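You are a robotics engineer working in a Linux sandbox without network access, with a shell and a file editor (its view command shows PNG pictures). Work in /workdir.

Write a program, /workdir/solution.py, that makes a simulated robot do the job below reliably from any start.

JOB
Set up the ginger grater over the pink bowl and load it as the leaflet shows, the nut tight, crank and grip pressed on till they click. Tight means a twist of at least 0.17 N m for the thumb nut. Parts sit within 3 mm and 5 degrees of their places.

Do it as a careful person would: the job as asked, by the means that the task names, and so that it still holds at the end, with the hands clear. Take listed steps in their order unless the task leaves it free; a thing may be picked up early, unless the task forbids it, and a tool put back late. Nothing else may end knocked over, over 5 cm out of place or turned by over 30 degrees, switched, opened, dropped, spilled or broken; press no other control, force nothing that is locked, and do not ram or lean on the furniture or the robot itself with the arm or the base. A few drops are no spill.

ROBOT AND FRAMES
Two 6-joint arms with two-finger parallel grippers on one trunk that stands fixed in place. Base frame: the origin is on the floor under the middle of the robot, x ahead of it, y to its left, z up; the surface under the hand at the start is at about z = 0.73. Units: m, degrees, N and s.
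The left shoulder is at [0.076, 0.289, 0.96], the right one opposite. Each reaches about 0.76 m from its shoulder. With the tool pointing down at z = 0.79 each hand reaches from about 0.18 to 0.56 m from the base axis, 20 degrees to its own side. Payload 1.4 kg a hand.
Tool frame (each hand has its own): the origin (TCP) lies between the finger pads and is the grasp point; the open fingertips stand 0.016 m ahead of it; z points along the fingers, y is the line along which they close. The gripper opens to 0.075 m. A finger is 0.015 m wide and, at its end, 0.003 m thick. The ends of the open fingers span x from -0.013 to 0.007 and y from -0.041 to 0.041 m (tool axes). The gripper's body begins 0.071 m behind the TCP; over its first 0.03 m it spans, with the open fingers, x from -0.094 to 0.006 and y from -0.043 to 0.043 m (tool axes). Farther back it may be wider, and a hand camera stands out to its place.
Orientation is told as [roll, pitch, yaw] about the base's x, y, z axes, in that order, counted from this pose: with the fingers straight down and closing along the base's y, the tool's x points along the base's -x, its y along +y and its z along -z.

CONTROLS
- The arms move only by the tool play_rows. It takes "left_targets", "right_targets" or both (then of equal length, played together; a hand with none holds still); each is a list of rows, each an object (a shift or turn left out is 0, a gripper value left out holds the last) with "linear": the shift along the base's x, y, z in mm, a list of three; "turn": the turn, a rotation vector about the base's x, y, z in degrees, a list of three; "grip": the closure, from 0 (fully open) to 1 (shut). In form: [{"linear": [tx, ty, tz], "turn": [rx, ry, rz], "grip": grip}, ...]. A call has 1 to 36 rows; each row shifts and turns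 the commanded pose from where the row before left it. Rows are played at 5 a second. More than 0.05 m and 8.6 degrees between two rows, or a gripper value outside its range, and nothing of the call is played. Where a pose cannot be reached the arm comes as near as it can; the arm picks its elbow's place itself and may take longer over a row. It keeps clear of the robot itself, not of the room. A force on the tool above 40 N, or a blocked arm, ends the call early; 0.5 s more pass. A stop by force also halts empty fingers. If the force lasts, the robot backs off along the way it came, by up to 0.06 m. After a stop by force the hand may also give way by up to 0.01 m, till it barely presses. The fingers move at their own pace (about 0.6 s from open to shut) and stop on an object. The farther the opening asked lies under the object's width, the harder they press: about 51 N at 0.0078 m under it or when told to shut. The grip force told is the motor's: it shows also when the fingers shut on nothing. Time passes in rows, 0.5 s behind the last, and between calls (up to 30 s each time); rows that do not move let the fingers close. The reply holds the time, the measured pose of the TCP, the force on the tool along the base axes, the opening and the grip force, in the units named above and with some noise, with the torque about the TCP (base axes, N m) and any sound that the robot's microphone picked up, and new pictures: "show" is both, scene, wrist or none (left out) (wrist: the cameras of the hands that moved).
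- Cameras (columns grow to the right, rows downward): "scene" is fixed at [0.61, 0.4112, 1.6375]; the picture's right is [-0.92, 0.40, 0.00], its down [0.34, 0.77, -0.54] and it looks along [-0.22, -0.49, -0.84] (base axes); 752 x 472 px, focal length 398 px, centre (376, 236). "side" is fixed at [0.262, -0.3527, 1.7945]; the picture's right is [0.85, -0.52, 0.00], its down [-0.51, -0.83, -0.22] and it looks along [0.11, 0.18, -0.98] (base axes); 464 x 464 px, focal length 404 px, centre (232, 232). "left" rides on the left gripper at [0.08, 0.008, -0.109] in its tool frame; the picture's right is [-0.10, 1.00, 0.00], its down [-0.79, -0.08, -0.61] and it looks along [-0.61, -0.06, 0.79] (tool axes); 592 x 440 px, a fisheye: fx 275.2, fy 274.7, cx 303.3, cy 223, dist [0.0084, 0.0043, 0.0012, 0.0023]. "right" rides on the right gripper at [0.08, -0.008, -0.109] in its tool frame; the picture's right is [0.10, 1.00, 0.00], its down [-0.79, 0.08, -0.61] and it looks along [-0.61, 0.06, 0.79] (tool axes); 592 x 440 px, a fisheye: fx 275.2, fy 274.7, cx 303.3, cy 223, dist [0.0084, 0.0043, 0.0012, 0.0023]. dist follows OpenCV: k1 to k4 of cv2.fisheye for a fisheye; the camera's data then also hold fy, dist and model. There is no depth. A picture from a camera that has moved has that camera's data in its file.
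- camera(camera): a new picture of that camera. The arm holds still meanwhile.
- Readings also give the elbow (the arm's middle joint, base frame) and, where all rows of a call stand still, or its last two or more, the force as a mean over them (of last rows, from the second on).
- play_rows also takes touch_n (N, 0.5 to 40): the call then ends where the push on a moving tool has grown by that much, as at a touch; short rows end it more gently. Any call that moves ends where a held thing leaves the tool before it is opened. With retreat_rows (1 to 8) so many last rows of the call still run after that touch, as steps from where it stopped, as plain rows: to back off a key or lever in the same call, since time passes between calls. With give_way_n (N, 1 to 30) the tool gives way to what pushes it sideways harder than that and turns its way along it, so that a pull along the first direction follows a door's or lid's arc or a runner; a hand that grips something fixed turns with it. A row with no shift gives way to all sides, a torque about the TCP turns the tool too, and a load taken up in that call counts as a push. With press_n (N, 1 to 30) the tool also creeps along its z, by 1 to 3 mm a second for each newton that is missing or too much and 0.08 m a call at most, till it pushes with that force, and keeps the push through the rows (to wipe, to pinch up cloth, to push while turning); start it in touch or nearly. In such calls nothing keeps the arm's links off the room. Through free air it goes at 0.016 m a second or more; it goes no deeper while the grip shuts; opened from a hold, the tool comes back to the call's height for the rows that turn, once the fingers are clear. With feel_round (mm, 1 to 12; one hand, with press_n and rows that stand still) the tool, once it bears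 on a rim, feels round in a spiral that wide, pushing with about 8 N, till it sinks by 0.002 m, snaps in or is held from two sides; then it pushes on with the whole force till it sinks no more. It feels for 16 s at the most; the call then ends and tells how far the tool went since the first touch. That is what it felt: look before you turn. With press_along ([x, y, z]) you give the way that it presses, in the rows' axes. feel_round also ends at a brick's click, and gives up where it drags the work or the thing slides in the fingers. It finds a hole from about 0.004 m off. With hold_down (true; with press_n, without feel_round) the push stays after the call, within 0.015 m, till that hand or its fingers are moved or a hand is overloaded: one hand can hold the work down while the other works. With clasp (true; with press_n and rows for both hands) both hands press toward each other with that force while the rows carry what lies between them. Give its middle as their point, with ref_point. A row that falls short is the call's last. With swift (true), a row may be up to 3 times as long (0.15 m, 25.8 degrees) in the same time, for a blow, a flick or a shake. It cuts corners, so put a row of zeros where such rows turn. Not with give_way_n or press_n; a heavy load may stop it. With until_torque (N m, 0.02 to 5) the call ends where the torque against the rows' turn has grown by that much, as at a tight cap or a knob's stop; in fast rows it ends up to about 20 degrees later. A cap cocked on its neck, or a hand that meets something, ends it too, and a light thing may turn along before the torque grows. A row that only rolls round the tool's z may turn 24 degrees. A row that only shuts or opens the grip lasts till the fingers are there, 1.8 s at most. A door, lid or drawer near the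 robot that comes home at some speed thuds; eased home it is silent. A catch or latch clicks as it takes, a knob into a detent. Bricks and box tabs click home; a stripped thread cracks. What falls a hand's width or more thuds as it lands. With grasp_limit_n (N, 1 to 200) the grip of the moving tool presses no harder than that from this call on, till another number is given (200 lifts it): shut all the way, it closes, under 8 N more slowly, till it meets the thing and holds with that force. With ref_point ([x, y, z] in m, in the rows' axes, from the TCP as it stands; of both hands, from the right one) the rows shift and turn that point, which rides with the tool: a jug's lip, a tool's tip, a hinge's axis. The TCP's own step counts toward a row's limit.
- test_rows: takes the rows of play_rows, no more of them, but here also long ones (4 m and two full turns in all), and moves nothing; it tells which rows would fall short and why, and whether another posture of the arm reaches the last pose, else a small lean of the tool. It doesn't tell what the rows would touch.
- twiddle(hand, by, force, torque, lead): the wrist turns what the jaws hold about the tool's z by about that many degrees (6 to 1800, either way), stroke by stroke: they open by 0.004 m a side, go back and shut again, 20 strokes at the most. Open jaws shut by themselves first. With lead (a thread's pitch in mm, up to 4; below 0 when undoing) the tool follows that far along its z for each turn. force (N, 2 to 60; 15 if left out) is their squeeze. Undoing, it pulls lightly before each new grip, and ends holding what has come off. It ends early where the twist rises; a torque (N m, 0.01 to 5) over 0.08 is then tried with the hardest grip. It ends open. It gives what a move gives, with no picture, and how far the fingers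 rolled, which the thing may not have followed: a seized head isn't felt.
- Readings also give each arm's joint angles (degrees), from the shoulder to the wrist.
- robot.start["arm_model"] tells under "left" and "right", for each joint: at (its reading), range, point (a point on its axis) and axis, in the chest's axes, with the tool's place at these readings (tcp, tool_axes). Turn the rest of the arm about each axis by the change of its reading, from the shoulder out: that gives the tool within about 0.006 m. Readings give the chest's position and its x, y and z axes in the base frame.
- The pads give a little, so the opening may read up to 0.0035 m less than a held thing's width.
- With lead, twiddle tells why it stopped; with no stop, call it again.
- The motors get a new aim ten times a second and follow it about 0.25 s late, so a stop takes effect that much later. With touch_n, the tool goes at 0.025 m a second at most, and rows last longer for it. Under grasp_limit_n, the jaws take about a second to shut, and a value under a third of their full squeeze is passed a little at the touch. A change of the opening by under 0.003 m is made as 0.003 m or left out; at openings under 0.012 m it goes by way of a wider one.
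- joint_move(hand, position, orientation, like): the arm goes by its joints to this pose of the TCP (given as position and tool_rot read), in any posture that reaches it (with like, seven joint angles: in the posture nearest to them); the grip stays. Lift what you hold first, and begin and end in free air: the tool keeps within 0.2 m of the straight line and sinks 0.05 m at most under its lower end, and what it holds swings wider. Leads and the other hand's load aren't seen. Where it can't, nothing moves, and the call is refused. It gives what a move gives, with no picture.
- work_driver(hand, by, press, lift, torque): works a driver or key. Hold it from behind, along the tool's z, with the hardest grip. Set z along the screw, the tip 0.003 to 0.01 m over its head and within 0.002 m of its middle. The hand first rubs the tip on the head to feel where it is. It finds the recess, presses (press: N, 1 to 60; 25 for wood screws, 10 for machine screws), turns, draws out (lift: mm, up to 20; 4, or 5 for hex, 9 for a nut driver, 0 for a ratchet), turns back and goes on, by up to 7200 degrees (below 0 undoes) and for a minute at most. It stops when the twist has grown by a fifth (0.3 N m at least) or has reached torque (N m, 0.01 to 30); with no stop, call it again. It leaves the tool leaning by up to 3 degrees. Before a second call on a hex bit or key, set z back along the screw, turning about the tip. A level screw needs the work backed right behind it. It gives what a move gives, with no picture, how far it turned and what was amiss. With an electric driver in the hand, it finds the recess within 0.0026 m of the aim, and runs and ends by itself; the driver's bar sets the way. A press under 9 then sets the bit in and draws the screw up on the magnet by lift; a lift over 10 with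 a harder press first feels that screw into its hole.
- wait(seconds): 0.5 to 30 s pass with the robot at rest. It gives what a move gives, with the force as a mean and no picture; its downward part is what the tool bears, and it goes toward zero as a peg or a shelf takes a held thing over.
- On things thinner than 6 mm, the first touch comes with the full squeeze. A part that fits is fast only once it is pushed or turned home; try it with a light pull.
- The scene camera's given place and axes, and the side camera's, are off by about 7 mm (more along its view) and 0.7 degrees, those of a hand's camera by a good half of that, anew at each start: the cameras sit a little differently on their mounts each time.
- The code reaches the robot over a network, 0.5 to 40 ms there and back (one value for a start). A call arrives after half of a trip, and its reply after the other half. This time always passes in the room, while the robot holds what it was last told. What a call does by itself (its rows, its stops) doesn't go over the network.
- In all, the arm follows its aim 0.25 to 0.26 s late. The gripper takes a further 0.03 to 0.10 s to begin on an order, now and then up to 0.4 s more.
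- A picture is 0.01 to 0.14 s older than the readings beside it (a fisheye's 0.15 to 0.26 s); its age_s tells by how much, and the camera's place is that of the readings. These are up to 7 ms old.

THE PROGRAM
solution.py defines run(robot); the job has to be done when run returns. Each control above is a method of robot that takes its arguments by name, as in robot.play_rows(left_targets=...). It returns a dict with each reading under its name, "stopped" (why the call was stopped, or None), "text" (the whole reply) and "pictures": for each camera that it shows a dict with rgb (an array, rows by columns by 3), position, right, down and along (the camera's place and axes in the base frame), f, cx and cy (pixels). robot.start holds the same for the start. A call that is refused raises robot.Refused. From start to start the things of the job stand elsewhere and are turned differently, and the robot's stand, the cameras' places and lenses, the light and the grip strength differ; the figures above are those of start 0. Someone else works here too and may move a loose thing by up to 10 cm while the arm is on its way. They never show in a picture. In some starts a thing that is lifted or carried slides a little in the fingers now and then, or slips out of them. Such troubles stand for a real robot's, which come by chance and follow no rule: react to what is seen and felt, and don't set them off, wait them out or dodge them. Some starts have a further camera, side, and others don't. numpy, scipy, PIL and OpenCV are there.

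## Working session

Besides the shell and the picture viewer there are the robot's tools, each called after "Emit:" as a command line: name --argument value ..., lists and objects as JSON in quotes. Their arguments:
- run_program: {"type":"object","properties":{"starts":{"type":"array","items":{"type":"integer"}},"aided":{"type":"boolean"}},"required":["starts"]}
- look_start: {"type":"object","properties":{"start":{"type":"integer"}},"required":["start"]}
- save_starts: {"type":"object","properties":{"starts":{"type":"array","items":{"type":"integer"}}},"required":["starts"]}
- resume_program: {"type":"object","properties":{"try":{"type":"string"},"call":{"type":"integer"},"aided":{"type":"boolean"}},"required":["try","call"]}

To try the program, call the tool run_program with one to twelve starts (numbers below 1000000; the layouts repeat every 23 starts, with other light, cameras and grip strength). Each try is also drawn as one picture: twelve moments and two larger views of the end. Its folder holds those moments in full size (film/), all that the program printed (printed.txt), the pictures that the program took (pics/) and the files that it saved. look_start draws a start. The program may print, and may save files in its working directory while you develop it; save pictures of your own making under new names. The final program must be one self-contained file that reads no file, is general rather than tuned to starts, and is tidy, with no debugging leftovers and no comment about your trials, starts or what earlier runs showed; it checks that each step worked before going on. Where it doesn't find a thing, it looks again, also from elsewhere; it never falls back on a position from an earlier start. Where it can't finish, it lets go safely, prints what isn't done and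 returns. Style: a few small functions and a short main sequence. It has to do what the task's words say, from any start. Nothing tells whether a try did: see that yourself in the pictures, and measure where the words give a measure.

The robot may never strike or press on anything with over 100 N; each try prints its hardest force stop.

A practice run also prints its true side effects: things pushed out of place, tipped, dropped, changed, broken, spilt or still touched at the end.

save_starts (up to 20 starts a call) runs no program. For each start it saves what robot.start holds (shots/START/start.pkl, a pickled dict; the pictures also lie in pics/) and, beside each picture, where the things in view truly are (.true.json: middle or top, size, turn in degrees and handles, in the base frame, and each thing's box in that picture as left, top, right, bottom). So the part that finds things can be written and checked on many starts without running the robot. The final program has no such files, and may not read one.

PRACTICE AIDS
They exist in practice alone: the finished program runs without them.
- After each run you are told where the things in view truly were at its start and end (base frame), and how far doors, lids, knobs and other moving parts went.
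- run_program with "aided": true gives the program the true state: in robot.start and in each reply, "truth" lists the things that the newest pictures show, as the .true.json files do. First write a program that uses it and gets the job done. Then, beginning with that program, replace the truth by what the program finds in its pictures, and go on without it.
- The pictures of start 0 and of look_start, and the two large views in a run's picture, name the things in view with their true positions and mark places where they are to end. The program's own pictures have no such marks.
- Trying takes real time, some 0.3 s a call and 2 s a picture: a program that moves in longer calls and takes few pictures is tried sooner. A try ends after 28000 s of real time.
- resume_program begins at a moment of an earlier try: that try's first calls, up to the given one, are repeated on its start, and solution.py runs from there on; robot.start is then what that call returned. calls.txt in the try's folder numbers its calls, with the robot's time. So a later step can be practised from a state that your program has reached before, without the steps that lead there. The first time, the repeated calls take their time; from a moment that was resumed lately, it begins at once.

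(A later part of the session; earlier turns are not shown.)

```bash
cd /workdir; cat src/60_arm* src/75_handle*
```

```text
# ---------------------------------------------------------------- moving the arms

MOUNT = {"left": from_step([80.2, 7.94, -108.6, -28.45, -31.37, 91.77]),
         "right": from_step([80.1, -7.85, -108.6, -30.56, -27.72, 81.11])}
PLAY = np.array([0.15, 0.2, 0.2, 0.7, 0.7, 0.7])
FRICTION = np.array([0.1, 0.3, 0.25, 0.2, 0.15, 0.15])


class Arm(Frame):
    """The frame of a tool. The soft joints have an aim and a reading, and truly stand an error off the reading."""

    def __init__(self, world, side):
        super().__init__(Frame(world, shift(*SHOULDER[side]), spread(4, 0.7)), EYE, spread(1, 1, 1, 2.2, 2.2, 2.7))
        self.side, self.error, self.camera = side, np.zeros(6), Frame(self, MOUNT[side], spread(0))
        self.aim = self.read = self.reading()
        self.busy, self.pinch, self.mishaps = False, 0.0, np.zeros((0, 6))
        self.follow()

    def reading(self):
        roll, pitch, yaw = self.world.reply[self.side + "_tool_rot"]
        position = np.multiply(self.world.reply[self.side + "_position"], 1000)
        return joints_for(self.side, shift(*position) @ turn("z", yaw) @ turn("y", pitch) @ turn("x", roll) @ turn("y", 180))

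    def follow(self):
        before, self.read, self.width = self.read, self.reading(), self.world.reply[self.side + "_width"] * 1000
        self.loosen(spread(*PLAY) * min(abs(self.read - before).max() / 60, 1))
        self.correct(0)

    def own_slopes(self):
        return joint_slopes(self.side, self.read + self.error)

    def correct(self, step):
        self.error = self.error + step
        self.place = shift(*-SHOULDER[self.side]) @ links(self.side, self.read + self.error)[-1]

    def links(self, joints):
        return self.parent.pose @ shift(*-SHOULDER[self.side]) @ np.array(links(self.side, joints + self.error))

    def joints_for(self, tool):
        return joints_for(self.side, shift(*SHOULDER[self.side]) @ inv(self.parent.pose) @ tool) - self.error

    def strain(self, joints, force, point=(0, 0, 10)):
        """How far the aim has to lead the joints for a point of the tool to push with a force."""
        *frames, tool = self.links(joints)
        point = tool[..., :3, :3] @ point + tool[..., :3, 3]
        return np.stack([(np.cross(point - frame[..., :3, 3], force) * frame[..., :3, axis]).sum(-1)
                         for frame, axis in zip(frames, (2, 1, 1, 1, 2, 0))], -1) / STIFFNESS

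    def sag(self, joints):
        return self.strain(joints, (0, 0, self.held.kind.weight if self.held else 0))

    @property
    def push(self):
        """The force that the tool exerts, beyond bearing its load."""
        slopes, lead = self.strain(self.read, np.eye(3)), self.aim - self.read - self.sag(self.read)
        return np.linalg.lstsq((slopes / FRICTION).T, lead / FRICTION, rcond=None)[0]

    @property
    def lag(self):
        return norm((self.links(self.aim - self.sag(self.read))[-1] - self.pose)[:3, 3])

    def shun(self):
        self.mishaps = np.vstack([self.mishaps, self.read])

    def dread(self, joints):
        """How often something went wrong near each set of joint angles."""
        return (cdist(joints * (2, 2, 2, 1, 1, 1), self.mishaps * (2, 2, 2, 1, 1, 1), "chebyshev") < 24).sum(1)

    def fingers(self):
        return [(FINGER, np.diag([1, side, 1, 1]) @ shift(y=self.width / 2)) for side in (1, -1)]

    @property
    def held(self):
        return next((thing for thing in self.world.things if thing.parent is self), None)


def note(world, reply):
    """Takes in what a move gave."""
    world.reply = reply
    world.clicked |= "snap" in reply["text"] or "click" in reply["text"]
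    for arm in world.arms:
        arm.follow()
        if reply["stopped"] or f"{arm.side} hand out of reach" in reply["text"]:
            arm.aim = arm.read
    for arm in world.arms:
        if arm.held and arm.pinch and (arm.width < max(0.4 * arm.pinch, arm.pinch - 4) or "left the tool" in reply["text"]):
            feel_slip(arm, arm.held)
    if reply["stopped"]:
        raise Setback(f"a move was stopped: {reply['stopped']}")


def feel_slip(arm, thing):
    """Shuts the jaws anew to feel whether a thing that has slid is still between them."""
    least, arm.pinch = min(0.4 * arm.pinch, 2), 0.0
    set_jaws(arm, 0, thing.kind.squeeze)
    if arm.width < least:
        lose(thing)
        raise Setback(f"the {thing.name} slipped out of the fingers")
    arm.pinch = arm.width
    thing.loosen(spread(6, 10))
    raise Setback(f"the {thing.name} slid in the fingers")


def rows_for(arm, path):
    tools = links(arm.side, path)[-1]
    return [dict(linear=(b - a)[:3, 3].tolist(), turn=to_step(b @ inv(a))[3:].tolist()) for a, b in zip(tools, tools[1:])]


def play(paths):
    """Takes the aim of one arm, or of both, along a path of joint angles."""
    world = next(iter(paths)).world
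    rows = {arm: rows_for(arm, np.array([arm.aim, *path])) for arm, path in paths.items()}
    for first in range(0, max(map(len, rows.values())), 36):
        reply = world.robot.play_rows(**{arm.side + "_targets": rows[arm][first:first + 36] for arm in rows})
        for arm, path in paths.items():
            arm.aim = path[:first + 36][-1]
        note(world, reply)
        if "would meet" in world.reply["text"]:
            arm.shun()
            raise Blocked("the robot was in its own way")


def drive(aims, pace=1.0, still=0):
    """Moves the aim of one arm, or of both, straight to new joint angles."""
    rough = [row for arm, aim in aims.items() for row in rows_for(arm, np.linspace(arm.aim, aim, 9))]
    count = int(8 * max(max(norm(row["linear"]) / 32, norm(row["turn"]) / 6.4) for row in rough) / pace) + 1
    shares = np.minimum(np.arange(1, count + still + 1) / count, 1)
    shares -= 0.04 * np.sin(2 * np.pi * shares) + 0.015 * np.sin(4 * np.pi * shares)
    play({arm: arm.aim + np.outer(shares, aim - arm.aim) for arm, aim in aims.items()})


def set_jaws(arm, width, squeeze=200):
    rows = [dict(grip=float(np.clip(1 - width / 75, 0, 1))), {}]
    note(arm.world, arm.world.robot.play_rows(**{arm.side + "_targets": rows}, grasp_limit_n=squeeze))


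def ease(arm, aim, pace):
    """Moves the aim, and takes it back if the tool meets something."""
    drive({arm: aim}, pace)
    if norm(arm.push) > 8 and arm.lag > 5:
        drive({arm: arm.read + arm.sag(arm.read)})
        arm.shun()
        raise Blocked(f"the {arm.side} hand met something")


def nudge(arm, tool):
    """Moves the aim by nearly as much as the tool is off a pose."""
    ease(arm, arm.aim + 0.8 * (arm.joints_for(tool) - arm.read), 0.25)


def slide(arm, way, length, push, stride=4):
    """Moves the tool along a line, pushing harder where it sticks. Tells how far it got."""
    start, trim, gone, force = arm.pose, arm.aim - arm.read, 0.0, 0.0
    with contextlib.suppress(Blocked):
        while force <= push and gone < length:
            goal = arm.joints_for(shift(*way * min(gone + stride, length + 1.5)) @ start)
            drive({arm: goal + trim + arm.strain(goal, force * way)}, 0.15)
            before, gone = gone, (arm.pose - start)[:3, 3] @ way
            force = force + 1.5 if gone - before < 1.2 else max(force - 1.5, 0) if gone - before > 1.5 * stride else force
    return gone


def settle(arm, tool, tolerance=0.8, tries=4):
    for _ in range(tries):
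        miss = to_step(inv(tool) @ arm.pose)
        if norm(miss[:3]) < tolerance and norm(miss[3:]) < 1.5 * tolerance:
            return
        nudge(arm, tool)


def glide(arm, tool, pace=0.3):
    """A short, straight move through free air."""
    goal = np.clip(arm.joints_for(tool), LOWEST - 1, HIGHEST + 1)
    ease(arm, goal + arm.sag(goal) + FRICTION * np.tanh((goal - arm.read) / 0.3), pace)


def photograph(arm):
    return View(arm.world.robot.camera(camera=arm.side)["pictures"][arm.side], arm.camera)


def calibrate_camera(arm):
    """Finds how the camera sits on the hand from its picture of the open fingers."""
    view, guess = photograph(arm), inv(MOUNT[arm.side])
    doubt = carry(MOUNT[arm.side]) @ spread(4, 4, 6, 0.3, 0.3, 0.3) @ carry(MOUNT[arm.side]).T
    fits = [fit(view, arm.fingers(), guess, doubt, shift(z=z) @ guess, 24, reaches=(8, 4, 2, 2)) for z in (-10, -5, 0, 5, 10)]
    arm.camera.place, arm.lens = inv(max(fits, key=lambda found: found.merit).pose), view


# ---------------------------------------------------------------- picking up and putting down

class Seat:
    """Where a thing belongs on its host, and for how long a stretch it slides in; the first grasp may leave it short by so much,
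    and the jaws have so much to spare for letting go."""

    def __init__(self, thing, host, place, depth, push=9, clear=20, mouth=8, short=0, spare=12, handicap=0, arm=None):
        self.thing, self.host, self.place, self.depth, self.push, self.short = thing, host, place, depth, push, short
        self.clear, self.mouth, self.spare, self.handicap, self.arm, self.fold = depth + clear, depth + mouth, spare, handicap, arm, EYE

    @property
    def pose(self):
        return self.host.pose @ self.place @ self.fold

    @property
    def miss(self):
        return to_step(inv(self.pose) @ self.thing.pose)

    @property
    def up(self):
        return (EYE if self.host is self.thing.world else self.pose)[:3, 2]

    def over(self, height, aside=EYE):
        """The pose of the tool that holds the thing so high over the seat."""
        return shift(*height * self.up) @ self.pose @ aside @ inv(self.thing.place)

    def costs(self, arm):
        pose = self.pose @ shift(z=self.short)
        costs = grasp_costs(arm, self.thing, [pose], pose[:3, 2] * (self.clear - self.short), self.spare - 2)[0].min(0)
        return costs + (self.handicap if self.arm in (None, arm) else np.inf)


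def look(arm, *things):
    """Takes a picture, and tells how well it shows the last of the things."""
    view, world = photograph(arm), arm.world
    grater = [t for t in world.things if t is world.base or t.fitted]
    together = list(dict.fromkeys(t for t in (*things, *grater) if t in grater))
    if things[0] in grater and len(together) > 1:
        observe(view, *together)
    return [observe(view, thing).score for thing in things][-1]


def make_sure(arm, thing):
    """Checks from close by that a loose thing is still there, and lies the way round that it was taken to."""
    view, eye, twin = photograph(arm), arm.camera.pose, thing.kind.twin
    found = observe(view, thing)
    if found.score < SEEN:
        thing.known, thing.lead = 0.01, 0.0
        arm.shun()
        raise Setback(f"the {thing.name} is not where it was")
    if twin is not None:
        turned = best_fit(view, [(thing.shape, EYE)], found.pose @ twin, spread(2, 2), blockers_for(eye, [thing], [arm]))
        if turned.merit > found.merit + 0.07:
            lay_down(thing, thing.pose @ twin, 4)
            thing.lead = 1.0
            raise Setback(f"the {thing.name} lies the other way round")


def take_hold(arm, thing, grasp, width):
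    set_jaws(arm, opening(width))
    travel(arm, arm.joints_for(thing.pose @ grasp @ shift(z=-50)))
    for back in (22, 0, 0):
        if back and not thing.fitted:
            make_sure(arm, thing)
        else:
            look(arm, thing)
        glide(arm, thing.pose @ grasp @ shift(z=-back))
    settle(arm, thing.pose @ grasp)
    arm.busy = True
    set_jaws(arm, 0, thing.kind.squeeze)
    if not -min(4.5, 0.75 * width) < arm.width - width < 3:
        arm.shun()
        raise Setback(f"the fingers did not close on the {thing.name}")


def pick(arm, thing, grasp, width):
    take_hold(arm, thing, grasp, width)
    thing.hang_on(arm)
    thing.loosen(spread(1.5, 3))
    arm.pinch = arm.width
    glide(arm, shift(*LIFT) @ arm.pose)
    look(arm, thing)


def let_go(arm, parent=None):
    drive({arm: arm.read}, 0.4)
    if arm.held:
        arm.held.hang_on(parent)
    arm.busy = False
    set_jaws(arm, arm.width + 14)
    with contextlib.suppress(Blocked):
        glide(arm, arm.pose @ shift(z=-45))


def carry_to(arm, seat):
    """Carries the held thing to just over its seat, turned the way that suits the arm best."""
    thing = seat.thing
    joints = arm.joints_for(np.array([seat.over(height, thing.kind.folds) for height in (seat.short, seat.clear)]))
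    room, gap = slack(joints).min(0), elbow_room(arm, thing, joints[0], arm.width + seat.spare)
    best = np.argmax(np.minimum(room, 20) + gap - norm(joints[0] - arm.read) / 20 + 10 * np.minimum(np.minimum(room, gap), 3))
    seat.fold = seat.fold @ thing.kind.folds[best]
    travel(arm, joints[1, best])


def set_down(arm, pose):
    thing = arm.held
    seat = Seat(thing, arm.world, pose, 0, clear=LIFT[2])
    carry_to(arm, seat)
    look(arm, thing)
    with contextlib.suppress(Blocked):
        glide(arm, seat.over(16))
        for height in (12, 8, 5):
            nudge(arm, seat.over(height))
        slide(arm, -seat.up, 16, 2)
    let_go(arm, arm.world)
    lay_down(thing, at_rest(thing, shift(*(thing.pose - pose)[:3, 3]) @ pose), 8)
    thing.rests = thing.kind.falls if thing.fallen else thing.kind.rests


def rake_path(arm, thing):
    """A mark, and joint angles that lay the fingertips over a thing's far edge, by choice near an end, and draw them back."""
    world, (x, y, _) = arm.world, thing.middle - SHOULDER[arm.side]
    outward = shift(*thing.middle) @ turn("z", np.degrees(math.atan2(y, x)))
    points = np.mgrid[-40:60, -22:23:22, -20:50].reshape(3, -1).T
    points = points[thing.shape.gap(at(inv(thing.pose) @ outward, points)) < 0]
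    edges = [max(points[points[:, 1] == side], key=sum) for side in np.unique(points[:, 1])]
    tools = np.array([shift(*edge) @ turn("y", pitch) @ turn("z", roll) @ shift(z=-16)
                      for edge in edges for pitch in range(115, 175, 3) for roll in (-90, 90)])
    joints = arm.joints_for(outward @ shift((6, 6, -35, -75), 0, (24, 0, 0, 0))[:, None] @ tools)
    gaps = elbow_room(arm, thing, joints.reshape(-1, 6), 0).reshape(4, -1).min(0)
    fixtures = obstacles(world, thing, *(t for t in world.loose if t not in (world.base, world.drum)))
    free = (slack(joints).min(0) > 2) & (gap_to(fixtures, *arm_balls(arm, joints.reshape(-1, 6), 0)).reshape(4, -1).min(0) > 8)
    marks = np.where(free, np.minimum(gaps, 25) + abs(tools[:, 1, 3]) / 3, -np.inf)
    return marks.max(), joints[:, marks.argmax()]


def rake(thing):
    """Draws a thing that no grasp reaches nearer, or first makes room for that."""
    world = thing.world
    mark, path, arm = max(((*rake_path(arm, thing), arm) for arm in world.arms if not arm.busy), key=lambda plan: plan[0])
    if np.isinf(mark):
        raise Setback(f"the {thing.name} is out of reach")
    over, touch, _, end = arm.links(path)[-1]
    for other in world.loose:
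        if other not in (thing, world.base, world.drum) and gap_to([(other.shape, other.pose)], *arm_balls(arm, path, 0)).min() < 10:
            return clear_away(other, on_table(*other.middle[:2]), on_table(*end[:2, 3]))
    over, pull = inv(thing.pose) @ over, (end - touch)[:3, 3]
    rest(arm.other)
    set_jaws(arm, 0)
    travel(arm, path[0])
    look(arm, thing)
    settle(arm, thing.pose @ over)
    slide(arm, -EYE[2, :3], 35, 2)
    goals = arm.joints_for(shift(*np.outer(pull, np.linspace(0, 1, 20))) @ arm.pose)
    play({arm: goals + arm.strain(goals, 2 * unit(pull) - (0, 0, 3))})
    glide(arm, shift(*LIFT) @ arm.pose)
    lay_down(thing, shift(*pull / 2) @ thing.pose)


def fetch(thing, goal, pick_up=True):
    """Hands a thing on by way of the table till one grasp takes it to its goal. Tells the arm for that grasp."""
    for _ in range(8):
        locate(thing)
        if neighbour := hindrance(thing):
            clear_away(neighbour, on_table(*thing.middle[:2]), on_table(*neighbour.middle[:2]))
            continue
        if np.isinf(lifting_cost(thing)) and (thing.fallen or thing.middle[2] < TABLE + 16):
            rake(thing)
            continue
        arm, grasp, width, stop = next_hop(thing, goal)
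        if stop is not None or pick_up:
            rest(arm.other)
            pick(arm, thing, grasp, width)
        if stop is None:
            return arm
        set_down(arm, stop)
    raise Setback(f"the {thing.name} does not get to where it is needed")


def put_aside(arm, spots):
    """Sets the held thing down on the handiest of the spots."""
    thing = arm.held
    joints = arm.joints_for((shift(z=[[0], [LIFT[2]]]) @ spots)[:, :, None] @ thing.kind.folds @ inv(thing.place))
    room = slack(joints).min(0)
    spot, fold = np.nonzero(room > 2)
    gap = elbow_room(arm, thing, joints[0, spot, fold], arm.width + 14)
    if not (gap > 2).any():
        raise Setback(f"there is no room to put the {thing.name} down")
    costs = 10 / room[spot, fold] + 12 / np.maximum(gap - 2, 0.01) + norm(spots[spot, :3, 3] - thing.middle) / 300
    set_down(arm, spots[spot[costs.argmin()]])


def clear_away(thing, *kept):
    spots = free_spots(thing, *kept)
    put_aside(fetch(thing, lambda arm: grasp_costs(arm, thing, spots[:60], LIFT).min((0, 1), initial=np.inf)), spots)


# ---------------------------------------------------------------- fitting things

def watch(seat, arms):
    return max(look(arm, seat.host, seat.thing) for arm in arms)


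def frame_mouth(arm, seat):
    """Brings the other hand's camera to bear on where the thing goes in."""
    mouth = at(seat.pose, (0, 0, seat.mouth))
    across = [seat.up, unit(mouth - arm.camera.pose[:3, 3])]
    if not arm.other.busy:
        with contextlib.suppress(Blocked):
            point_camera(arm.other, mouth, [seat.thing, seat.host], across, booked=[arm.joints_for(seat.over(seat.short))])
    watch(seat, [arm.other])


def enter(arm, seat, until):
    """Finds the way into the seat by light touches that spiral out from where the pictures show it."""
    watch(seat, [arm])
    frame_mouth(arm, seat)
    if all(look(each, seat.host) < (GLIMPSED if seat.host.fitted else SEEN) for each in (arm.other, arm)):
        seat.host.known = 0.01
        raise Setback(f"the {seat.host.name} is not where it was")
    glide(arm, seat.over(seat.depth + 9))
    for touch in range(16):
        if touch % 6 == 5:
            frame_mouth(arm, seat)
        aside = turn("z", 137.5 * touch) @ shift(0.55 * touch ** 0.5) @ turn("z", 1.2 * math.sin(touch) - 137.5 * touch)
        for height in (6, 4.5, 3, 1.5, 0):
            nudge(arm, seat.over(seat.depth + height, aside))
            if height == 6:
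                hover = arm.aim
            if height == 6 and touch % 3 == 2 or height in (6, 3) and touch == 0:
                watch(seat, arm.world.arms)
        trim = arm.aim - arm.read
        slide(arm, -seat.up, seat.miss[2] - until, 2)
        if seat.miss[2] < until + 2:
            return drive({arm: arm.read + trim}, 0.25)
        drive({arm: hover + (hover - arm.read) / 2}, 0.25)
        seat.thing.loosen(spread(0.3, 0.7))
    raise Setback(f"the {seat.thing.name} does not go in")


def wobble(arm, seat):
    """Frees a thing that jams on its way in, and keeps the push on it meanwhile."""
    sides = turn("z", np.arange(13) * 60)
    goals = arm.joints_for(seat.over(seat.miss[2], sides @ turn("x", [2] * 12 + [0]) @ inv(sides)))
    play({arm: arm.aim + goals - goals[-1]})


def push_home(arm, seat):
    for push in (seat.push, 2):
        slide(arm, -seat.up, seat.miss[2] + 4, push)
        if seat.miss[2] < max(2.5, seat.depth / 8):
            return
        rest(arm.other)
        wobble(arm, seat)
    if seat.miss[2] > max(3, seat.depth / 5):
        arm.shun()
        raise Setback(f"the {seat.thing.name} sticks")


def guide_in(arm, seat, until, finish):
    """After a setback the thing is drawn straight out again, or it would take its host along."""
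    carry_to(arm, seat)
    try:
        enter(arm, seat, until)
        finish(arm, seat)
    except Setback:
        if arm.held:
            slide(arm, seat.up, seat.clear - seat.miss[2], 15)
        raise


def insert(arm, seat):
    guide_in(arm, seat, max(seat.depth - 7, 0), push_home)
    let_go(arm, seat.host)
    confirm(seat)


def fit_part(seat):
    insert(fetch(seat.thing, seat.costs), seat)


def confirm(seat):
    """Takes the thing as fitted, if a camera sees it so."""
    thing, arms = seat.thing, seat.thing.world.arms
    play = spread(0.6, 0.6, 4, 2, 2, 3) if seat.short else spread(0.4, 0.5)
    thing.put(seat.host, seat.place @ shift(z=np.clip(seat.miss[2], 0, seat.short)), play)
    seat.host.loosen(spread(0.5, 0.8) * seat.host.fitted)
    score = watch(seat, arms)
    for arm in arms * 2:
        if score < SEEN and not arm.busy:
            with contextlib.suppress(Blocked):
                rest(arm.other)
                point_camera(arm, thing.middle, [thing], [unit(thing.middle - arm.camera.pose[:3, 3])])
                score = max(score, watch(seat, [arm]))
    if score < GLIMPSED:
        lose(thing)
        raise Setback(f"the {thing.name} is not seen in its place")
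```

```bash
cd /workdir; cat src/76_base* src/77_nut* src/78_crank* src/79_ginger* src/80_job*
```

```text
# ---------------------------------------------------------------- dragging the base to where both arms can work on it

DRAG_WAYS, DRAG_STEPS = np.exp(1j * np.radians(np.arange(0, 360, 20))), np.arange(15.0, 166, 15)
FRICTION_RADIUS = 90


def flat(points):
    """Points on the table as complex numbers."""
    return points[..., 0] + 1j * points[..., 1]


def off_site(spot, heading):
    """Under 1 where every step of the job is in reach."""
    yaw = wrap(np.degrees(np.angle(heading)) + 108 - 0.06 * spot.imag)
    return (((spot.real - 395) / 70) ** 4 + ((spot.imag - 15) / 130) ** 4 + (yaw / 18) ** 4) ** 0.25


def drags_from(spot, heading):
    """The spots and headings that the base goes through, by start, post, direction of pull and step."""
    lever = (heading[:, None] * flat(POSTS))[:, :, None, None] / DRAG_WAYS[:, None]
    angle = 2 * np.arctan(np.tan(np.angle(lever) / 2) * np.exp(-abs(lever) * DRAG_STEPS / FRICTION_RADIUS ** 2))
    return np.broadcast_arrays(spot[:, None, None, None] + np.outer(DRAG_WAYS, DRAG_STEPS),
                               heading[:, None, None, None] * np.exp(1j * (angle - np.angle(lever))))


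def base_gaps(things, spot, heading, front=100):
    """The gap between the base, which may be taken to reach farther at its crank end, and each thing."""
    gaps = []
    for thing in things:
        points = np.unique((flat(at(thing.pose, thing.kind.skin)) / 8).round()) * 8
        local = (points[abs(points - points.mean()) >= np.median(abs(points - points.mean()))] - spot[..., None]) / heading[..., None]
        gaps.append(np.maximum(np.maximum(local.real - front, -local.real - 100), abs(local.imag) - 70).min(-1))
    return np.stack(gaps, -1)


def overhang(world, spot, heading):
    """How far the base sticks out beyond the part of the table that the things stood on."""
    corners = spot[..., None] + heading[..., None] * (95 + 65j, 95 - 65j, -95 + 65j, -95 - 65j)
    return -on_top(world, np.stack([corners.real, corners.imag], -1))


def drag_risks(world, spots, headings, barred):
    """What speaks against each step of each drag: the table's edge, and a post that is hard to hold there."""
    posts = spots + headings * flat(POSTS)[:, None, None]
    return (np.maximum(overhang(world, spots, headings) - 10, 0)
            + np.maximum(np.hypot(posts.real - 60, abs(posts.imag) - 300) - 580, 0) ** 2 / 100
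            + np.maximum(270 - posts.real, 0) / 10 + 200 * (abs(posts[..., None] - barred) < 25).sum(-1))


def most_promising(spots, headings, costs):
    """Where the drags are that are worth going on from: cheap ones that differ from each other, and the cheapest that end on site."""
    off = off_site(spots, headings)
    order = np.r_[np.argsort(costs + 99 * (off > 0.97), None)[:5], np.argsort(costs + 0.6 * off, None)[:20000]]
    cells = (spots.ravel()[order] / 25).round() + 100 * (np.angle(headings.ravel()[order]) * 4).round()
    return np.unravel_index(order[np.sort(np.unique(cells, return_index=True)[1])[:200]], spots.shape)


def plan_drags(world, barred):
    """Few and short drags, each a post and a path, that bring the base on site; and the things that are in the way just now.
    No post is to be held at the barred spots."""
    things = [world.cradle, world.drum] + [t for t in world.loose if t not in (world.base, world.drum)]
    spot, heading = flat(world.base.pose[None, :3, 3]), flat(world.base.pose[None, :3, 0])
    margins, tolls = np.minimum(base_gaps(things, spot, heading) - 3, 22), np.array([3, 3] + [1.3] * (len(things) - 2))
    effort, hit, plans, best = np.zeros(1), np.zeros((1, len(things)), bool), [[]], (np.inf,)
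    for depth in range(10):
        cramped, off = hit | (base_gaps(things, spot, heading, 165) < np.where(tolls < 3, 22, margins)), off_site(spot, heading)
        totals = (effort + cramped @ tolls + np.maximum(overhang(world, spot, heading) - 36, 0)
                  + off + 20 * np.maximum(off - (0.7 if depth else 1), 0) + 50 * (off > 1))
        if totals.min() < best[0]:
            best = totals.min(), plans[totals.argmin()], cramped[totals.argmin()]
        if best[0] < effort.min() + 1.5:
            break
        spots, headings = drags_from(spot, heading)
        intrusions = np.maximum(margins - base_gaps(things, spots, headings), 0)
        risks = drag_risks(world, spots, headings, barred) + 5 * np.maximum(intrusions[..., :2] - 10, 0).sum(-1)
        efforts = effort[:, None, None, None] + 1 + (DRAG_STEPS / 200) ** 2 + risks.cumsum(-1) / 10
        hits = hit[:, None, None, None] | np.logical_or.accumulate(intrusions > 0, -2)
        kept = most_promising(spots, headings, efforts + hits @ tolls)
        plans = [plans[i] + [(post, spots[i, post, way, :step + 1], headings[i, post, way, :step + 1])] for i, post, way, step in zip(*kept)]
        spot, heading, effort, hit = spots[kept], headings[kept], efforts[kept], hits[kept]
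    _, drags, cramped = best
    in_the_way = (base_gaps(things, *drags[0][1:]) < margins).any(0) if drags else cramped
    return drags, list(itertools.compress(things[2:], in_the_way[2:]))


def haul(arm, moves, way):
    """Takes the tool along a level path, leaning on the arm's springs as hard as the base's friction calls for."""
    start, force = arm.pose, 9 * way
    for move in [*moves, moves[-1] + 8 * unit(moves[-1])]:
        goal = arm.joints_for(shift(*move) @ start)
        for _ in range(14):
            drive({arm: goal + arm.strain(goal, force)}, 0.2)
            lag = (move + (start - arm.pose)[:3, 3]) * (1, 1, 0)
            if norm(force) > 32:
                raise Setback("the base does not slide")
            force = force + 0.1 * lag
            if norm(lag) < 11:
                break


def drag(world, post, spots, headings):
    """Drags the base by a post, or else tells the spots at which no hand can hold that post."""
    base, kind = world.base, POST_HOLDS[post]
    moves = at(on_table(spots.real, spots.imag, np.angle(headings, deg=True)), [POSTS[post]])[:, 0] - at(base.pose, POSTS[post])
    moves[:, 2], way = 0, unit([spots[-1].real - base.pose[0, 3], spots[-1].imag - base.pose[1, 3], 0])
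    ends = np.array([base.pose, shift(*moves[-1]) @ base.pose])
    costs = np.array([grasp_costs(arm, base, ends, (0, 0, 0), 24, 20 * way, kind)[:, 0] for arm in world.arms])
    totals = costs.max(1) - 6 * abs((base.pose @ kind.grasps)[:, :3, 1] @ way)
    if np.isinf(totals.min()):
        return [flat(at(ends[costs.min((0, 2)).argmax()], POSTS[post]))]
    arm = world.arms[totals.min(1).argmin()]
    rest(arm.other)
    take_hold(arm, base, shift(z=-2.5) @ kind.grasps[totals.min(0).argmin()], kind.widths[0])
    try:
        haul(arm, moves, way)
        lay_down(base, on_table(spots[-1].real, spots[-1].imag, np.angle(headings[-1], deg=True)), 15)
    finally:
        let_go(arm)
    return []


def shadowed(world):
    """The parts that will be hard to pick up once the grater stands on its base."""
    parts = [t for t in world.loose if t is not world.base]
    costs = {t: lifting_cost(t, *parts) for t in parts if t.kind in (CRANK, GRIP, HOPPER, GINGER, PUSHER)}
    world.base.shape = TOWER
    things = [t for t in costs if lifting_cost(t, *parts) >= costs[t] + 2]
    world.base.shape = BASE.shape
    return things


def site_base(world):
    barred = []
    for _ in range(20):
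        locate(world.base)
        drags, in_the_way = plan_drags(world, barred)
        path = [world.base.pose, *(on_table(s.real, s.imag, np.angle(h, deg=True)) for _, *way in drags for s, h in zip(*way))]
        world.kept = np.array([*path, path[-1] @ shift(90), path[-1] @ shift(-40)])
        if in_the_way := in_the_way or not drags and shadowed(world):
            clear_away(in_the_way[0])
        elif drags:
            barred += drag(world, *drags[0])
        else:
            return
    raise Setback("the base does not get to where both arms reach it")


def fit_on_base(seat):
    """Fits a part on the base, which is first brought back if it was not seen in its place."""
    if seat.host.known < 1:
        site_base(seat.host.world)
    fit_part(seat)


# ---------------------------------------------------------------- the thumb nut

UPRIGHT = NUT.grasps[:, 2, 2] < -0.999


def free_arc(arm, seat, grasp):
    """The longest clockwise run of turns, from the nut's seat, that the hand can make round it."""
    angles = np.arange(0, -720, -5)
    joints = arm.joints_for(seat.pose @ turn("z", angles) @ grasp)
    hand, bowl = hand_balls(arm.links(joints)[-1], 31), arm.world.bowl
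    margins = {2: obstacles(arm.world, seat.thing), 8: [(bowl.shape, bowl.pose)], 17: [(TRUNK, EYE)]}
    free = np.all([slack(joints) > 5] + [gap_to(placed, *hand) > margin for margin, placed in margins.items()], 0)
    runs = [[angle for angle, _ in run] for good, run in itertools.groupby(zip(angles, free), lambda pair: pair[1]) if good]
    return max(runs, key=len, default=[0])


def twist(arm, axis, angle, push, stride=8):
    """Turns the tool clockwise round the z of a pose, and pushes down that z meanwhile. Tells the twist in N m that is left on it."""
    angles = np.linspace(0, -angle, 2 + int(abs(angle) / stride))
    goals = arm.joints_for(axis @ turn("z", angles) @ inv(axis) @ arm.pose)
    with contextlib.suppress(Blocked):
        play({arm: goals + arm.strain(goals, -push * axis[:3, 2])})
    return (arm.aim - arm.read)[5] * STIFFNESS[5] / 1000


def start_nut(arm, seat):
    """Sets the held nut on the stud and turns it till a light pull no longer lifts it."""
    for _ in range(4):
        arc = free_arc(arm, seat, inv(seat.thing.place))
        seat.fold = seat.fold @ turn("z", arc[0])
        travel(arm, arm.joints_for(seat.over(seat.depth + 16)))
        enter(arm, seat, seat.depth - 4)
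        rest(arm.other)
        twist(arm, seat.pose, arc[0] - arc[-1], 4)
        drive({arm: arm.read})
        if slide(arm, seat.up, 7, 2) < 4:
            return seat.thing.hang_on(seat.host)
        glide(arm, shift(z=10) @ arm.pose)
    raise Setback("the nut does not catch its thread")


def regrip_nut(arm, seat, angle, squeeze):
    drive({arm: arm.read})
    set_jaws(arm, 32)
    tool = seat.pose @ shift(z=1.5) @ turn("z", angle) @ NUT.grasps[UPRIGHT][0]
    twist(arm, seat.pose, wrap(yaw_of(arm.pose) - yaw_of(tool) + 90) - 90, 0)
    settle(arm, tool, 1.2, 3)
    set_jaws(arm, 0, squeeze)
    if arm.width < 20:
        raise Setback("the fingers missed the nut")


def tighten(arm, seat):
    """Runs the nut down with a grip that slips before the thread suffers, and then measures the twist.
    The wrist's own friction adds up to 0.2 N m to what is measured."""
    arc, twists = free_arc(arm, seat, NUT.grasps[UPRIGHT][0]), [0, 0]
    if not arm.busy:
        take_hold(arm, seat.thing, inv(seat.thing.pose) @ seat.pose @ shift(z=1.5) @ turn("z", arc[0]) @ NUT.grasps[UPRIGHT][0], 24.2)
    for stroke in range(2800 // max(arc[0] - arc[-1] - 8, 25)):
        regrip_nut(arm, seat, arc[0], 35)
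        if stroke % 8 == 7:
            look(arm, seat.host)
        if twist(arm, seat.pose, arc[0] - arc[-1] - 5 * (stroke % 3), 0) > 0.17:
            regrip_nut(arm, seat, arc[0], 200)
            twists.append(0)
            for _ in itertools.takewhile(lambda _: twists[-1] < 0.48, arc[1:]):
                twists[-1] = max(twists[-1], twist(arm, seat.pose, 5, 0))
            if twists[-1] >= 0.48 or min(twists[-3:]) > 0.37:
                return
    raise Setback("the nut does not get tight")


def fit_nut(world):
    seat = Seat(world.nut, world.base, shift(60, -52.1, 22.4), 9.3, handicap=np.where(UPRIGHT, 0, np.inf))
    arm = seat.arm = max(world.arms, key=lambda arm: len(free_arc(arm, seat, NUT.grasps[UPRIGHT][0])))
    if not world.nut.fitted:
        start_nut(fetch(world.nut, seat.costs), seat)
    tighten(arm, seat)
    let_go(arm)
    confirm(seat)


# ---------------------------------------------------------------- the drum, the crank and its grip

DRUM_PLACE = shift(-2.8, 0, 52.3) @ turn("y", -90)
CRANK_PLACE = shift(z=-44.6) @ turn("x", 180) @ turn("z", -90)
GRIP_PLACE = shift(56, 0, 14)
HUB_HIDDEN = np.where(CRANK.grasps[:, 0, 0] > 0, 20, 0)
CRANK_GRAZED = 100 * np.maximum(GRIP.grasps[:, 2, 2] + 0.42, 0) ** 2


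def fit_drum(world):
    """Slides the drum in, rolled as far as the arm's reach calls for."""
    seats = [Seat(world.drum, world.housing, DRUM_PLACE @ turn("z", -roll), 70, push=6, clear=38, mouth=-25, short=10, arm=world.left)
             for roll in (0, 9, 18, 27)]
    lifting = np.minimum(grasp_costs(world.left, world.drum, [world.drum.pose], LIFT)[0], 20)
    fit_part(min(seats, key=lambda seat: (lifting + seat.costs(world.left)).min() + seats.index(seat) / 3))


def back_drum(world, angle=0):
    """Takes hold of the drum with the left hand, and keeps it pushed into the housing."""
    arm, drum, way = world.left, world.drum, -world.drum.pose[:3, 2]
    take_hold(arm, drum, *best_grasp(arm, drum, DRUM, (8 if angle else 28) * way, angle))
    drive({arm: arm.read})
    slide(arm, way, 20, 6)
    drive({arm: arm.read + arm.strain(arm.read, 3 * way)})
    drum.put(world.housing, DRUM_PLACE @ turn("z", yaw_of(inv(DRUM_PLACE) @ drum.place)), spread(0.6, 0.6, 1.5, 1, 1, 3))
    world.housing.loosen(spread(0.7, 1))


def press_crank(arm, crank):
    """Presses the hub on with the fingertips, while the other hand pushes back, till it clicks."""
    world, way = arm.world, -crank.pose[:3, 2]
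    touch, _ = best_grasp(arm, crank, HUB_PRESS, 25 * way)
    set_jaws(arm, 0)
    travel(arm, arm.joints_for(crank.pose @ shift(z=35) @ touch))
    for height in (15, 0, -3):
        look(arm, world.housing, crank)
        glide(arm, crank.pose @ shift(z=height) @ touch)
    settle(arm, crank.pose @ shift(z=-3) @ touch)
    slide(arm, way, 15, 2)
    starts = {each: each.read for each in world.arms}
    for force in itertools.takewhile(lambda _: not world.clicked, range(5, 36, 3)):
        pushes = {arm: force * way, arm.other: -(force + 4) * way}
        drive({each: start + each.strain(start, pushes[each]) for each, start in starts.items()}, 0.1)
    drive({arm: starts[arm], arm.other: starts[arm.other] + arm.other.strain(starts[arm.other], -3 * way)}, 0.15)
    glide(arm, shift(*-40 * way) @ arm.pose)


def confirm_click(seat):
    if not seat.thing.world.clicked:
        confirm(seat)
        raise Setback(f"the {seat.thing.name} does not click")
    seat.thing.put(seat.host, seat.place @ turn("z", yaw_of(inv(seat.place) @ seat.thing.place)), spread(0.4, 0.4, 1, 1, 1, 3))


def fit_crank(world):
    seat = Seat(world.crank, world.drum, CRANK_PLACE, 13.9, push=3, short=14, handicap=HUB_HIDDEN, arm=world.right)
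    if not world.crank.fitted:
        later = Seat(world.grip, world.drum, CRANK_PLACE @ GRIP_PLACE, 16, short=8, handicap=CRANK_GRAZED, arm=world.right)
        fetch(world.grip, later.costs, pick_up=False)
        carry_to(fetch(world.crank, seat.costs), seat)
        world.clicked = False
    if not world.left.busy:
        back_drum(world)
    if not world.crank.fitted:
        insert(world.right, seat)
    if not world.clicked:
        press_crank(world.right, world.crank)
    confirm_click(seat)


def fit_grip(world):
    """Slides the grip on its pin, and squeezes it home with the jaws across it and the crank."""
    arm, grip = world.right, world.grip
    seat = Seat(grip, world.crank, GRIP_PLACE, 16, push=3, short=8, handicap=CRANK_GRAZED, arm=arm)
    if not grip.fitted:
        world.clicked = False
        crank_angle(world)
        fit_part(seat)
    if not world.clicked:
        take_hold(arm, grip, *best_grasp(arm, grip, GRIP_CLAMP))
        let_go(arm)
    confirm_click(seat)


def crank_angle(world):
    """Finds how the drum is turned. Tells how far it has to go on clockwise till the crank hangs down."""
    arm, drum, crank = world.right, world.drum, world.crank
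    point_camera(arm, crank.pose[:3, 3], [crank], crank.pose[:3, :2].T, 170)
    view = photograph(arm)
    observe(view, world.housing, world.column, world.base)
    group = [(t.shape, inv(crank.pose) @ t.pose) for t in (crank, world.grip) if t.fitted]
    guesses = {angle: inv(view.camera.pose) @ drum.pose @ turn("z", angle) @ crank.place for angle in range(-180, 180, 6)}
    merits = {angle: fit(view, group, guess, spread(2, 2, 2, 1, 1, 2), guess).merit for angle, guess in guesses.items()}
    drum.put(world.housing, drum.place @ turn("z", max(merits, key=merits.get)), spread(0.5, 0.5, 1.5, 0.5, 0.5, 5))
    if observe(view, crank).score < SEEN:
        raise Setback("the crank is not seen on its shaft")
    return yaw_of(inv(crank.pose) @ turn("y", 90))


def hang_crank(world):
    """Turns the drum till the crank hangs straight down, and leaves it pushed home."""
    for stroke in range(9):
        if world.left.busy:
            let_go(world.left)
        angle = np.clip(crank_angle(world), -25, 25)
        if abs(angle) < 3 * min(stroke, 2):
            return
        back_drum(world, angle)
        twist(world.left, world.drum.pose, angle, 4, 4)
    raise Setback("the crank does not hang straight down")


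# ---------------------------------------------------------------- the hopper and the ginger

STANDING, TOPPLED = shift(z=-6), shift(-18, 0, 5.2) @ turn("y", 90)
HOPPER_PLACE = shift(-1.5, 0, 83.6)


def fit_hopper(world):
    fit_part(Seat(world.hopper, world.housing, HOPPER_PLACE, 13.4, push=7))


def spot_ginger(ginger):
    """Looks down into the hopper for where along it a chunk has come to stand, or to lie."""
    world, hopper = ginger.world, ginger.world.hopper
    others = [t for t in world.things if t.parent is hopper and t is not ginger]
    places = [shift(x) @ STANDING for x in range(-16, 17, 4) if all(abs(x - other.place[0, 3]) > 18 for other in others)]
    places += [shift(x) @ TOPPLED for x in range(-12, 13, 4) if not others]
    for other in others:
        other.loosen(spread(2, 2, 0.5, 2, 2, 0))
    for arm in world.arms * 2 if places else ():
        rest(arm.other)
        point_camera(arm, hopper.middle, (), [*hopper.pose[:3, :2].T] * 2)
        view, blockers = photograph(arm), blockers_for(arm.camera.pose, [ginger], [arm])
        observe(view, hopper, world.housing)
        fits = [fit(view, [(ginger.shape, EYE)], guess, spread(2, 2, 1, 3, 2, 1), guess, 0, blockers)
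                for guess in inv(arm.camera.pose) @ hopper.pose @ places]
        best = np.argmax([found.merit * found.support for found in fits])
        ginger.put(hopper, places[best], spread(2, 2, 0.5, 3, 2, 0))
        if observe(view, ginger, start=fits[best].pose).score > SEEN and all(observe(view, t).score > GLIMPSED for t in others):
            return
        arm.shun()
    raise Setback(f"the {ginger.name} is not seen standing in the hopper")


def lower(arm, seat):
    """Takes the held chunk down as far as the fingers go freely into the hopper, since a longer fall may topple it."""
    for height in np.interp(range(14), (0, 10), (50, seat.short - 5)):
        nudge(arm, seat.over(height))
        if seat.miss[2] > height + 2 and arm.push[2] < -2.5:
            height = seat.miss[2] + 2
            drive({arm: arm.read}, 0.25)
            break
    settle(arm, seat.over(height), 1, 3)


def drop_in(arm, hopper):
    """Lets the chunk fall, and narrows the jaws again before they come out, since open ones may catch in the hopper and lift it."""
    arm.held.hang_on(hopper)
    arm.busy, width = False, arm.width
    for _ in range(6):
        drive({arm: arm.read}, 0.4)
        set_jaws(arm, width + 4.5)
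        set_jaws(arm, 14, GINGER.squeeze)
        if arm.width < 17:
            break
        settle(arm, shift(z=4) @ arm.pose)
    glide(arm, arm.pose @ shift(z=-45))


def drop_ginger(ginger):
    """Lets a chunk down into the free end of the hopper."""
    world, first = ginger.world, ginger.world.ginger.place[0, 3]
    along = 12.3 if ginger is world.ginger else -math.copysign(np.clip(25.3 - abs(first), 12, 16.5), first)
    seats = [Seat(ginger, world.hopper, shift(along) @ STANDING, 62, short=short, spare=-5) for short in (19, 23, 27, 32, 38)]
    seat = next((seat for seat in seats if min(seat.costs(arm).min() for arm in world.arms) < 12), seats[-1])
    arm = fetch(ginger, seat.costs)
    guide_in(arm, seat, 55, lower)
    drop_in(arm, world.hopper)


def take_off(thing, kind):
    """Puts a thing from the grater back on the table."""
    costs = np.array([grasp_costs(arm, thing, [thing.pose], LIFT, 16, kind=kind)[0, 0] for arm in thing.world.arms])
    if np.isinf(costs.min()):
        raise Setback(f"no grasp suits the {thing.name}")
    arm, grasp = thing.world.arms[costs.min(1).argmin()], costs.min(0).argmin()
    rest(arm.other)
    pick(arm, thing, kind.grasps[grasp], kind.widths[grasp])
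    put_aside(arm, free_spots(thing))


def load_ginger(ginger):
    """Stands a chunk in the hopper. If it has toppled there, the hopper comes off so that it can be taken out again."""
    world = ginger.world
    if ginger.parent is world.housing:
        if world.hopper.fitted:
            take_off(world.hopper, HOPPER)
        take_off(ginger, GINGER_ENDS)
    if not world.hopper.fitted:
        fit_hopper(world)
    if not ginger.fitted:
        drop_ginger(ginger)
    spot_ginger(ginger)
    ginger.fallen = ginger.place[2, 2] < 0.5
    if ginger.fallen:
        ginger.put(world.housing, HOPPER_PLACE @ TOPPLED, spread(1, 3, 0, 0, 0, 0))
        raise Setback(f"the {ginger.name} has toppled in the hopper")


# ---------------------------------------------------------------- the job

def steps(w):
    """The steps in the leaflet's order, each a name, a function and its argument."""
    return [("finding the parts", survey, w),
            ("setting the base in reach", site_base, w),
            ("bowl", fit_on_base, Seat(w.bowl, w.base, shift(-39, 0, 15.7), 3, push=2)),
            ("column", fit_on_base, Seat(w.column, w.base, shift(60, -11, 15.2), 15.8)),
            ("thumb nut", fit_nut, w),
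            ("housing", fit_part, Seat(w.housing, w.column, shift(-5.5, 11, 52), 18)),
            ("drum", fit_drum, w),
            ("crank", fit_crank, w),
            ("grip", fit_grip, w),
            ("letting the crank hang", hang_crank, w),
            ("hopper", fit_hopper, w),
            ("first ginger", load_ginger, w.ginger),
            ("second ginger", load_ginger, w.second_ginger),
            ("pusher", fit_part, Seat(w.pusher, w.hopper, shift(z=29), 27, push=2))]


def free_hands(arms):
    """Puts down what the hands carry, and lets go of what they hold."""
    for arm in arms * 3:
        with contextlib.suppress(Setback):
            if arm.held:
                put_aside(arm, free_spots(arm.held))
            elif arm.busy:
                let_go(arm)


def attempt(world, name, step, argument):
    """Tries a step a few times, and tells whether it worked. The drum stays held while the crank stands out sideways."""
    for _ in range(8):
        try:
            step(argument)
            return True
        except (Setback, world.robot.Refused) as trouble:
            print(f"{name}: {trouble}")
            free_hands([world.right] if name in ("crank", "grip") and world.crank.fitted else world.arms)
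    return False


def run(robot):
    world = World(robot)
    left = [name for name, *_ in itertools.dropwhile(lambda step: attempt(world, *step), steps(world))]
    free_hands(world.arms)
    for arm in world.arms:
        with contextlib.suppress(Setback):
            rest(arm)
    print("Not done: " + ", ".join(left) if left else "The grater is set up and loaded.")
```

```bash
cd /workdir; C=140 ./L 074_start176 955 1060
```

```text
 0 STEP finding the parts
 958 slid 6.46 of 16 F 2.74
 958 > let_go left _
 961 > inspect crank
 965 > scan _
 965 see r base 0.96 181 d [-0.5 -0.5 0.7 -0.2 0.4 0.] sd 6.42
 965 see r hopper 0.81 27 d [0.5 -0.5 0.1 -0. 0.1 0.1] sd 1.49
 965 see r grip 0.87 49 d [0.3 0.1 0.1 0.1 0.2 -0.] sd 1.01
 965 see r ginger 0.00 0 d [0. 0. 0. 0. 0. 0.] sd 1.58
 965 see r second_ginger 0.90 17 d [-0.5 -3.2 -0.1 0.4 0. -0.1] sd 3.44
 965 see r crank 0.54 45 d [-1.7 -0.3 -1.1 -0.2 1.7 -0.] sd 8.50
 965 see r crank 0.68 61 d [3.8 0.5 -1.2 -0. 1.1 0.1] sd 8.50
 965 > find crank
 965 > pick right crank [39.9 11.8 7. -10.7 122. -122.] 14
 968 see r crank 0.91 99 d [1. 0. 1.7 -0.3 -0.3 -0.2] sd 3.72
 970 see r crank 0.87 94 d [-0.1 0. 0.3 0. 0.1 -0.2] sd 1.31
 972 see r crank 0.86 94 d [0.7 -0.4 -0.2 0.1 -0.1 0.2] sd 1.13
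 980 !! play_rows stopped in row 1 (right hand): the held thing left the tool; the commanded pose is now the measured one stopped in row 1 (
 980 SETBACK a move was stopped: stopped in row 1 (right hand): the held thing left the tool; the commanded pose is now the measured one
 980 > put_aside right ..
 980 > set_down right [257.2 -212.7 743. 89.9 4.9 -3.2]
 983 see r crank 0.07 8 d [0.3 0. -0.2 -0.5 0. 0.] sd 2.22
 992 slid 9.80 of 16 F 8.08
 992 > let_go right _
 995 > fetch grip _
 995 > inspect grip
 997 > scan _
 997 see r base 0.90 100 d [0.6 3. -1. 0.3 -0.2 -0.3] sd 8.05
 997 see r hopper 0.69 52 d [0.2 0.4 0.5 -0. -0. 0.] sd 1.85
 997 see r crank 0.03 1 d [-0.4 -0. 0.2 0. -0. -0.] sd 8.47
 997 see r ginger 0.00 0 d [0. 0. 0. 0. 0. 0.] sd 2.49
 997 see r second_ginger 0.00 0 d [0. 0. 0. 0. 0. 0.] sd 2.65
 997 see r hopper 0.68 52 d [0.2 0.4 0.3 -0. -0.1 0.] sd 0.90
 997 see r pusher 0.94 174 d [-3.2 -0.9 1.3 -0.8 -0.2 0.2] sd 1.58
 997 see r pusher 0.94 174 d [-0.2 -0.2 -0.1 -0.4 -0.1 0.] sd 0.62
 997 see r grip 0.85 60 d [0.7 0.2 -1.3 -0.1 0. -0.] sd 0.84
 997 see r grip 0.85 60 d [0.8 0.1 -0.6 -0. 0.1 -0.] sd 0.54
 997 > find grip
 997 > fetch crank _
 997 > inspect crank
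 999 > scan _
 999 see r base 0.89 125 d [3. -1.9 -0.5 -0.3 -0.5 0.] sd 5.20
 999 see r hopper 0.64 74 d [1.2 0.8 -0.5 -0.2 0.1 -0.2] sd 1.28
 999 see r grip 0.81 53 d [0.1 -0.1 1. 0. 0.1 0.] sd 0.91
 999 see r ginger 0.74 8 d [0.1 1.4 -0.2 -0.1 -0.3 0.] sd 1.61
 999 see r second_ginger 0.86 11 d [1.2 0.4 -0.4 0.2 0.2 -0.] sd 2.40
 999 see r crank 0.41 47 d [0.5 0. -0.1 0.1 0.3 0.1] sd 30.83
 999 > scan _
 999 see r base 0.27 30 d [0.6 0. -0. 0. 0. 0.] sd 0.59
 999 see r hopper 0.64 75 d [0.2 0.3 0. -0.2 0.1 -0.1] sd 0.72
 999 see r grip 0.17 11 d [0. -0. 0.1 -0. 0. -0.] sd 0.62
 999 see r ginger 0.14 1 d [-0.1 0.2 0. -0.1 -0.1 0.] sd 1.11
 999 see r second_ginger 0.18 2 d [0.2 0.1 -0.1 0.1 0.1 0.] sd 2.23
 999 see r crank 0.41 47 d [0.5 0. -0.1 0.1 0.2 0.1] sd 30.83
 999 > find crank
 999 > pick right crank [-0. -12. 9. 0. 127.3 127.3] 18
1002 see r crank 0.61 60 d [1.1 -0.2 -2.5 0. -3.1 0.2] sd 30.95
1002 SETBACK the crank lies the other way round
1002 > fetch grip _
1002 > inspect grip
1005 > scan _
1005 see r base 0.69 20 d [2.5 -1.9 -3.7 -0.1 -0.5 0.2] sd 6.14
1005 see r hopper 0.67 125 d [4.2 -1.2 0.9 -0.2 -0.5 0.2] sd 2.76
1005 see r ginger 0.00 0 d [-0. 0. -0. 0. 0. 0.] sd 3.71
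1005 see r second_ginger 0.00 0 d [0. 0. 0. 0. 0. 0.] sd 3.28
1005 see r hopper 0.67 125 d [0.6 0.1 0.1 0.2 0. -0.2] sd 0.88
1005 see r hopper 0.67 125 d [0.3 0. 0.1 0.2 0.1 -0.2] sd 0.66
1005 see r grip 0.85 64 d [-0.2 -1.1 1. 0.3 -0.2 -0.] sd 0.75
1005 see r pusher 0.82 88 d [0.5 0.5 1. -0.1 0.2 -0.] sd 0.70
1005 see r grip 0.85 64 d [0. -0.1 0.1 -0. -0.1 0.] sd 0.46
1005 > find grip
1005 > fetch crank _
1005 > inspect crank
1007 > scan _
1007 see r base 0.92 155 d [0.7 -3.1 1.9 -0.5 0.1 0.] sd 3.93
1007 see r hopper 0.93 26 d [1. -0.6 -0.3 -0.1 -0.1 0.2] sd 1.40
1007 see r grip 0.79 37 d [0.3 0.3 -0.3 -0.1 0.1 0.] sd 0.87
1007 see r ginger 0.00 0 d [0. -0. 0. 0. 0. 0.] sd 1.61
1007 see r second_ginger 0.28 1 d [0. 0. -0.5 -0. 0. 0.] sd 2.24
1007 see r crank 0.68 85 d [-0.8 0.1 -3.8 0.9 -4.3 0.2] sd 4.59
1007 see r crank 0.68 85 d [-0. 0.1 -0. 0.4 -0. 0.2] sd 0.85
1007 > find crank
1007 > pick right crank [39.9 11.8 7. -10.7 122. -122.] 14
1011 see r crank 0.92 95 d [1. -0.2 2.5 -0.5 0.1 -0.2] sd 3.48
1013 see r crank 0.88 98 d [-0.2 -0.6 -0.2 -0.1 -0. -0.1] sd 1.35
1015 see r crank 0.84 89 d [0.6 0.4 2. 0.2 1.7 -0.1] sd 1.07
1021 see r crank 0.92 90 d [1.3 0. -0.1 0.3 0.2 -0.1] sd 2.23
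1023 > back_drum _
1026 grp l drum 0.70 389 d [-1. 0.7 1.7 -0.2 0.5 -0.1] sd 6.89
1026 see l drum 0.85 97 d [-0.6 0. -0.1 -0.2 0. -0.] sd 2.16
1028 grp l drum 0.73 413 d [0.2 0.2 -0.5 -0.1 -0. 0.4] sd 1.28
1028 see l drum 0.80 105 d [0. -0.1 -0.6 -0.2 -0.1 -0.] sd 1.08
1030 grp l drum 0.73 430 d [0.1 0.3 0.2 0. 0. 0.4] sd 1.18
1030 see l drum 0.89 120 d [1.1 -0.3 0.2 -0.2 -0.4 -0.] sd 1.02
1038 slid 2.86 of 20 F 8.35
1040 > enter right _ 6.90
1041 grp r drum 0.69 496 d [3. -0.3 -0.1 -0.4 0.8 -1.4] sd 4.63
1041 see r drum 0.72 46 d [1.8 -1.1 -0. 0.5 0.4 0.1] sd 2.06
1041 see r crank 0.93 90 d [0.3 -0.2 -0.2 0.1 0. 0.1] sd 0.47
1041 > frame_mouth right _
1042 grp l drum 0.68 388 d [0.1 1.1 0.6 0.1 -0.1 0.8] sd 1.61
1042 see l drum 0.91 111 d [-0.2 1.1 0.3 0.1 -0.7 -0.1] sd 1.35
1042 see l crank 0.69 27 d [-1.3 0.9 0.7 -0.3 -0.4 -0.3] sd 1.12
1043 grp l drum 0.73 411 d [-0. 0.4 0.1 0. 0.3 0.4] sd 0.43
1043 see l drum 0.90 111 d [-0.1 0.2 0.1 0.1 -0.1 0.] sd 0.42
1046 grp l drum 0.72 407 d [-0.1 0.5 0.1 0.1 0.3 0.2] sd 0.36
1046 see l drum 0.90 109 d [-0.1 0.2 0.1 0.1 -0.1 -0.] sd 0.36
1046 see l crank 0.51 14 d [-0.5 0.5 0.9 -0.2 -0.2 0.1] sd 0.89
1047 grp r drum 0.63 465 d [0.5 0.9 -0.8 -1. -0. -1.8] sd 0.85
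1047 see r drum 0.59 38 d [-0.1 -0.2 -0. -0.1 -0.1 0.1] sd 0.81
1047 see r crank 0.91 86 d [0. 0.1 -0.2 0. -0. -0.1] sd 0.34
1050 grp l drum 0.72 406 d [-0.1 0.3 0.1 -0.1 0.3 0.1] sd 0.33
1050 see l drum 0.92 113 d [-0.1 0.2 0. 0. -0. -0.] sd 0.33
1050 see l crank 0.43 12 d [-0.5 0.6 0.9 -0.3 -0.3 0.3] sd 0.84
1051 grp r drum 0.64 465 d [0.3 -0.3 -0.2 -0.8 0. -1.8] sd 0.78
1051 see r drum 0.65 45 d [0.2 -0.9 0.6 -0.3 0.2 0.1] sd 0.75
1051 see r crank 0.91 87 d [0.1 -0.1 -0.1 0.1 -0. 0.] sd 0.29
1053 miss [-0.6 -1.1 13.7 -0. -0.2 -0.3]
1056 slid 2.06 of 6.84 F -4.54
1056 miss [-0.7 -1.8 11.9 -0.8 -0.1 -0.6]
```

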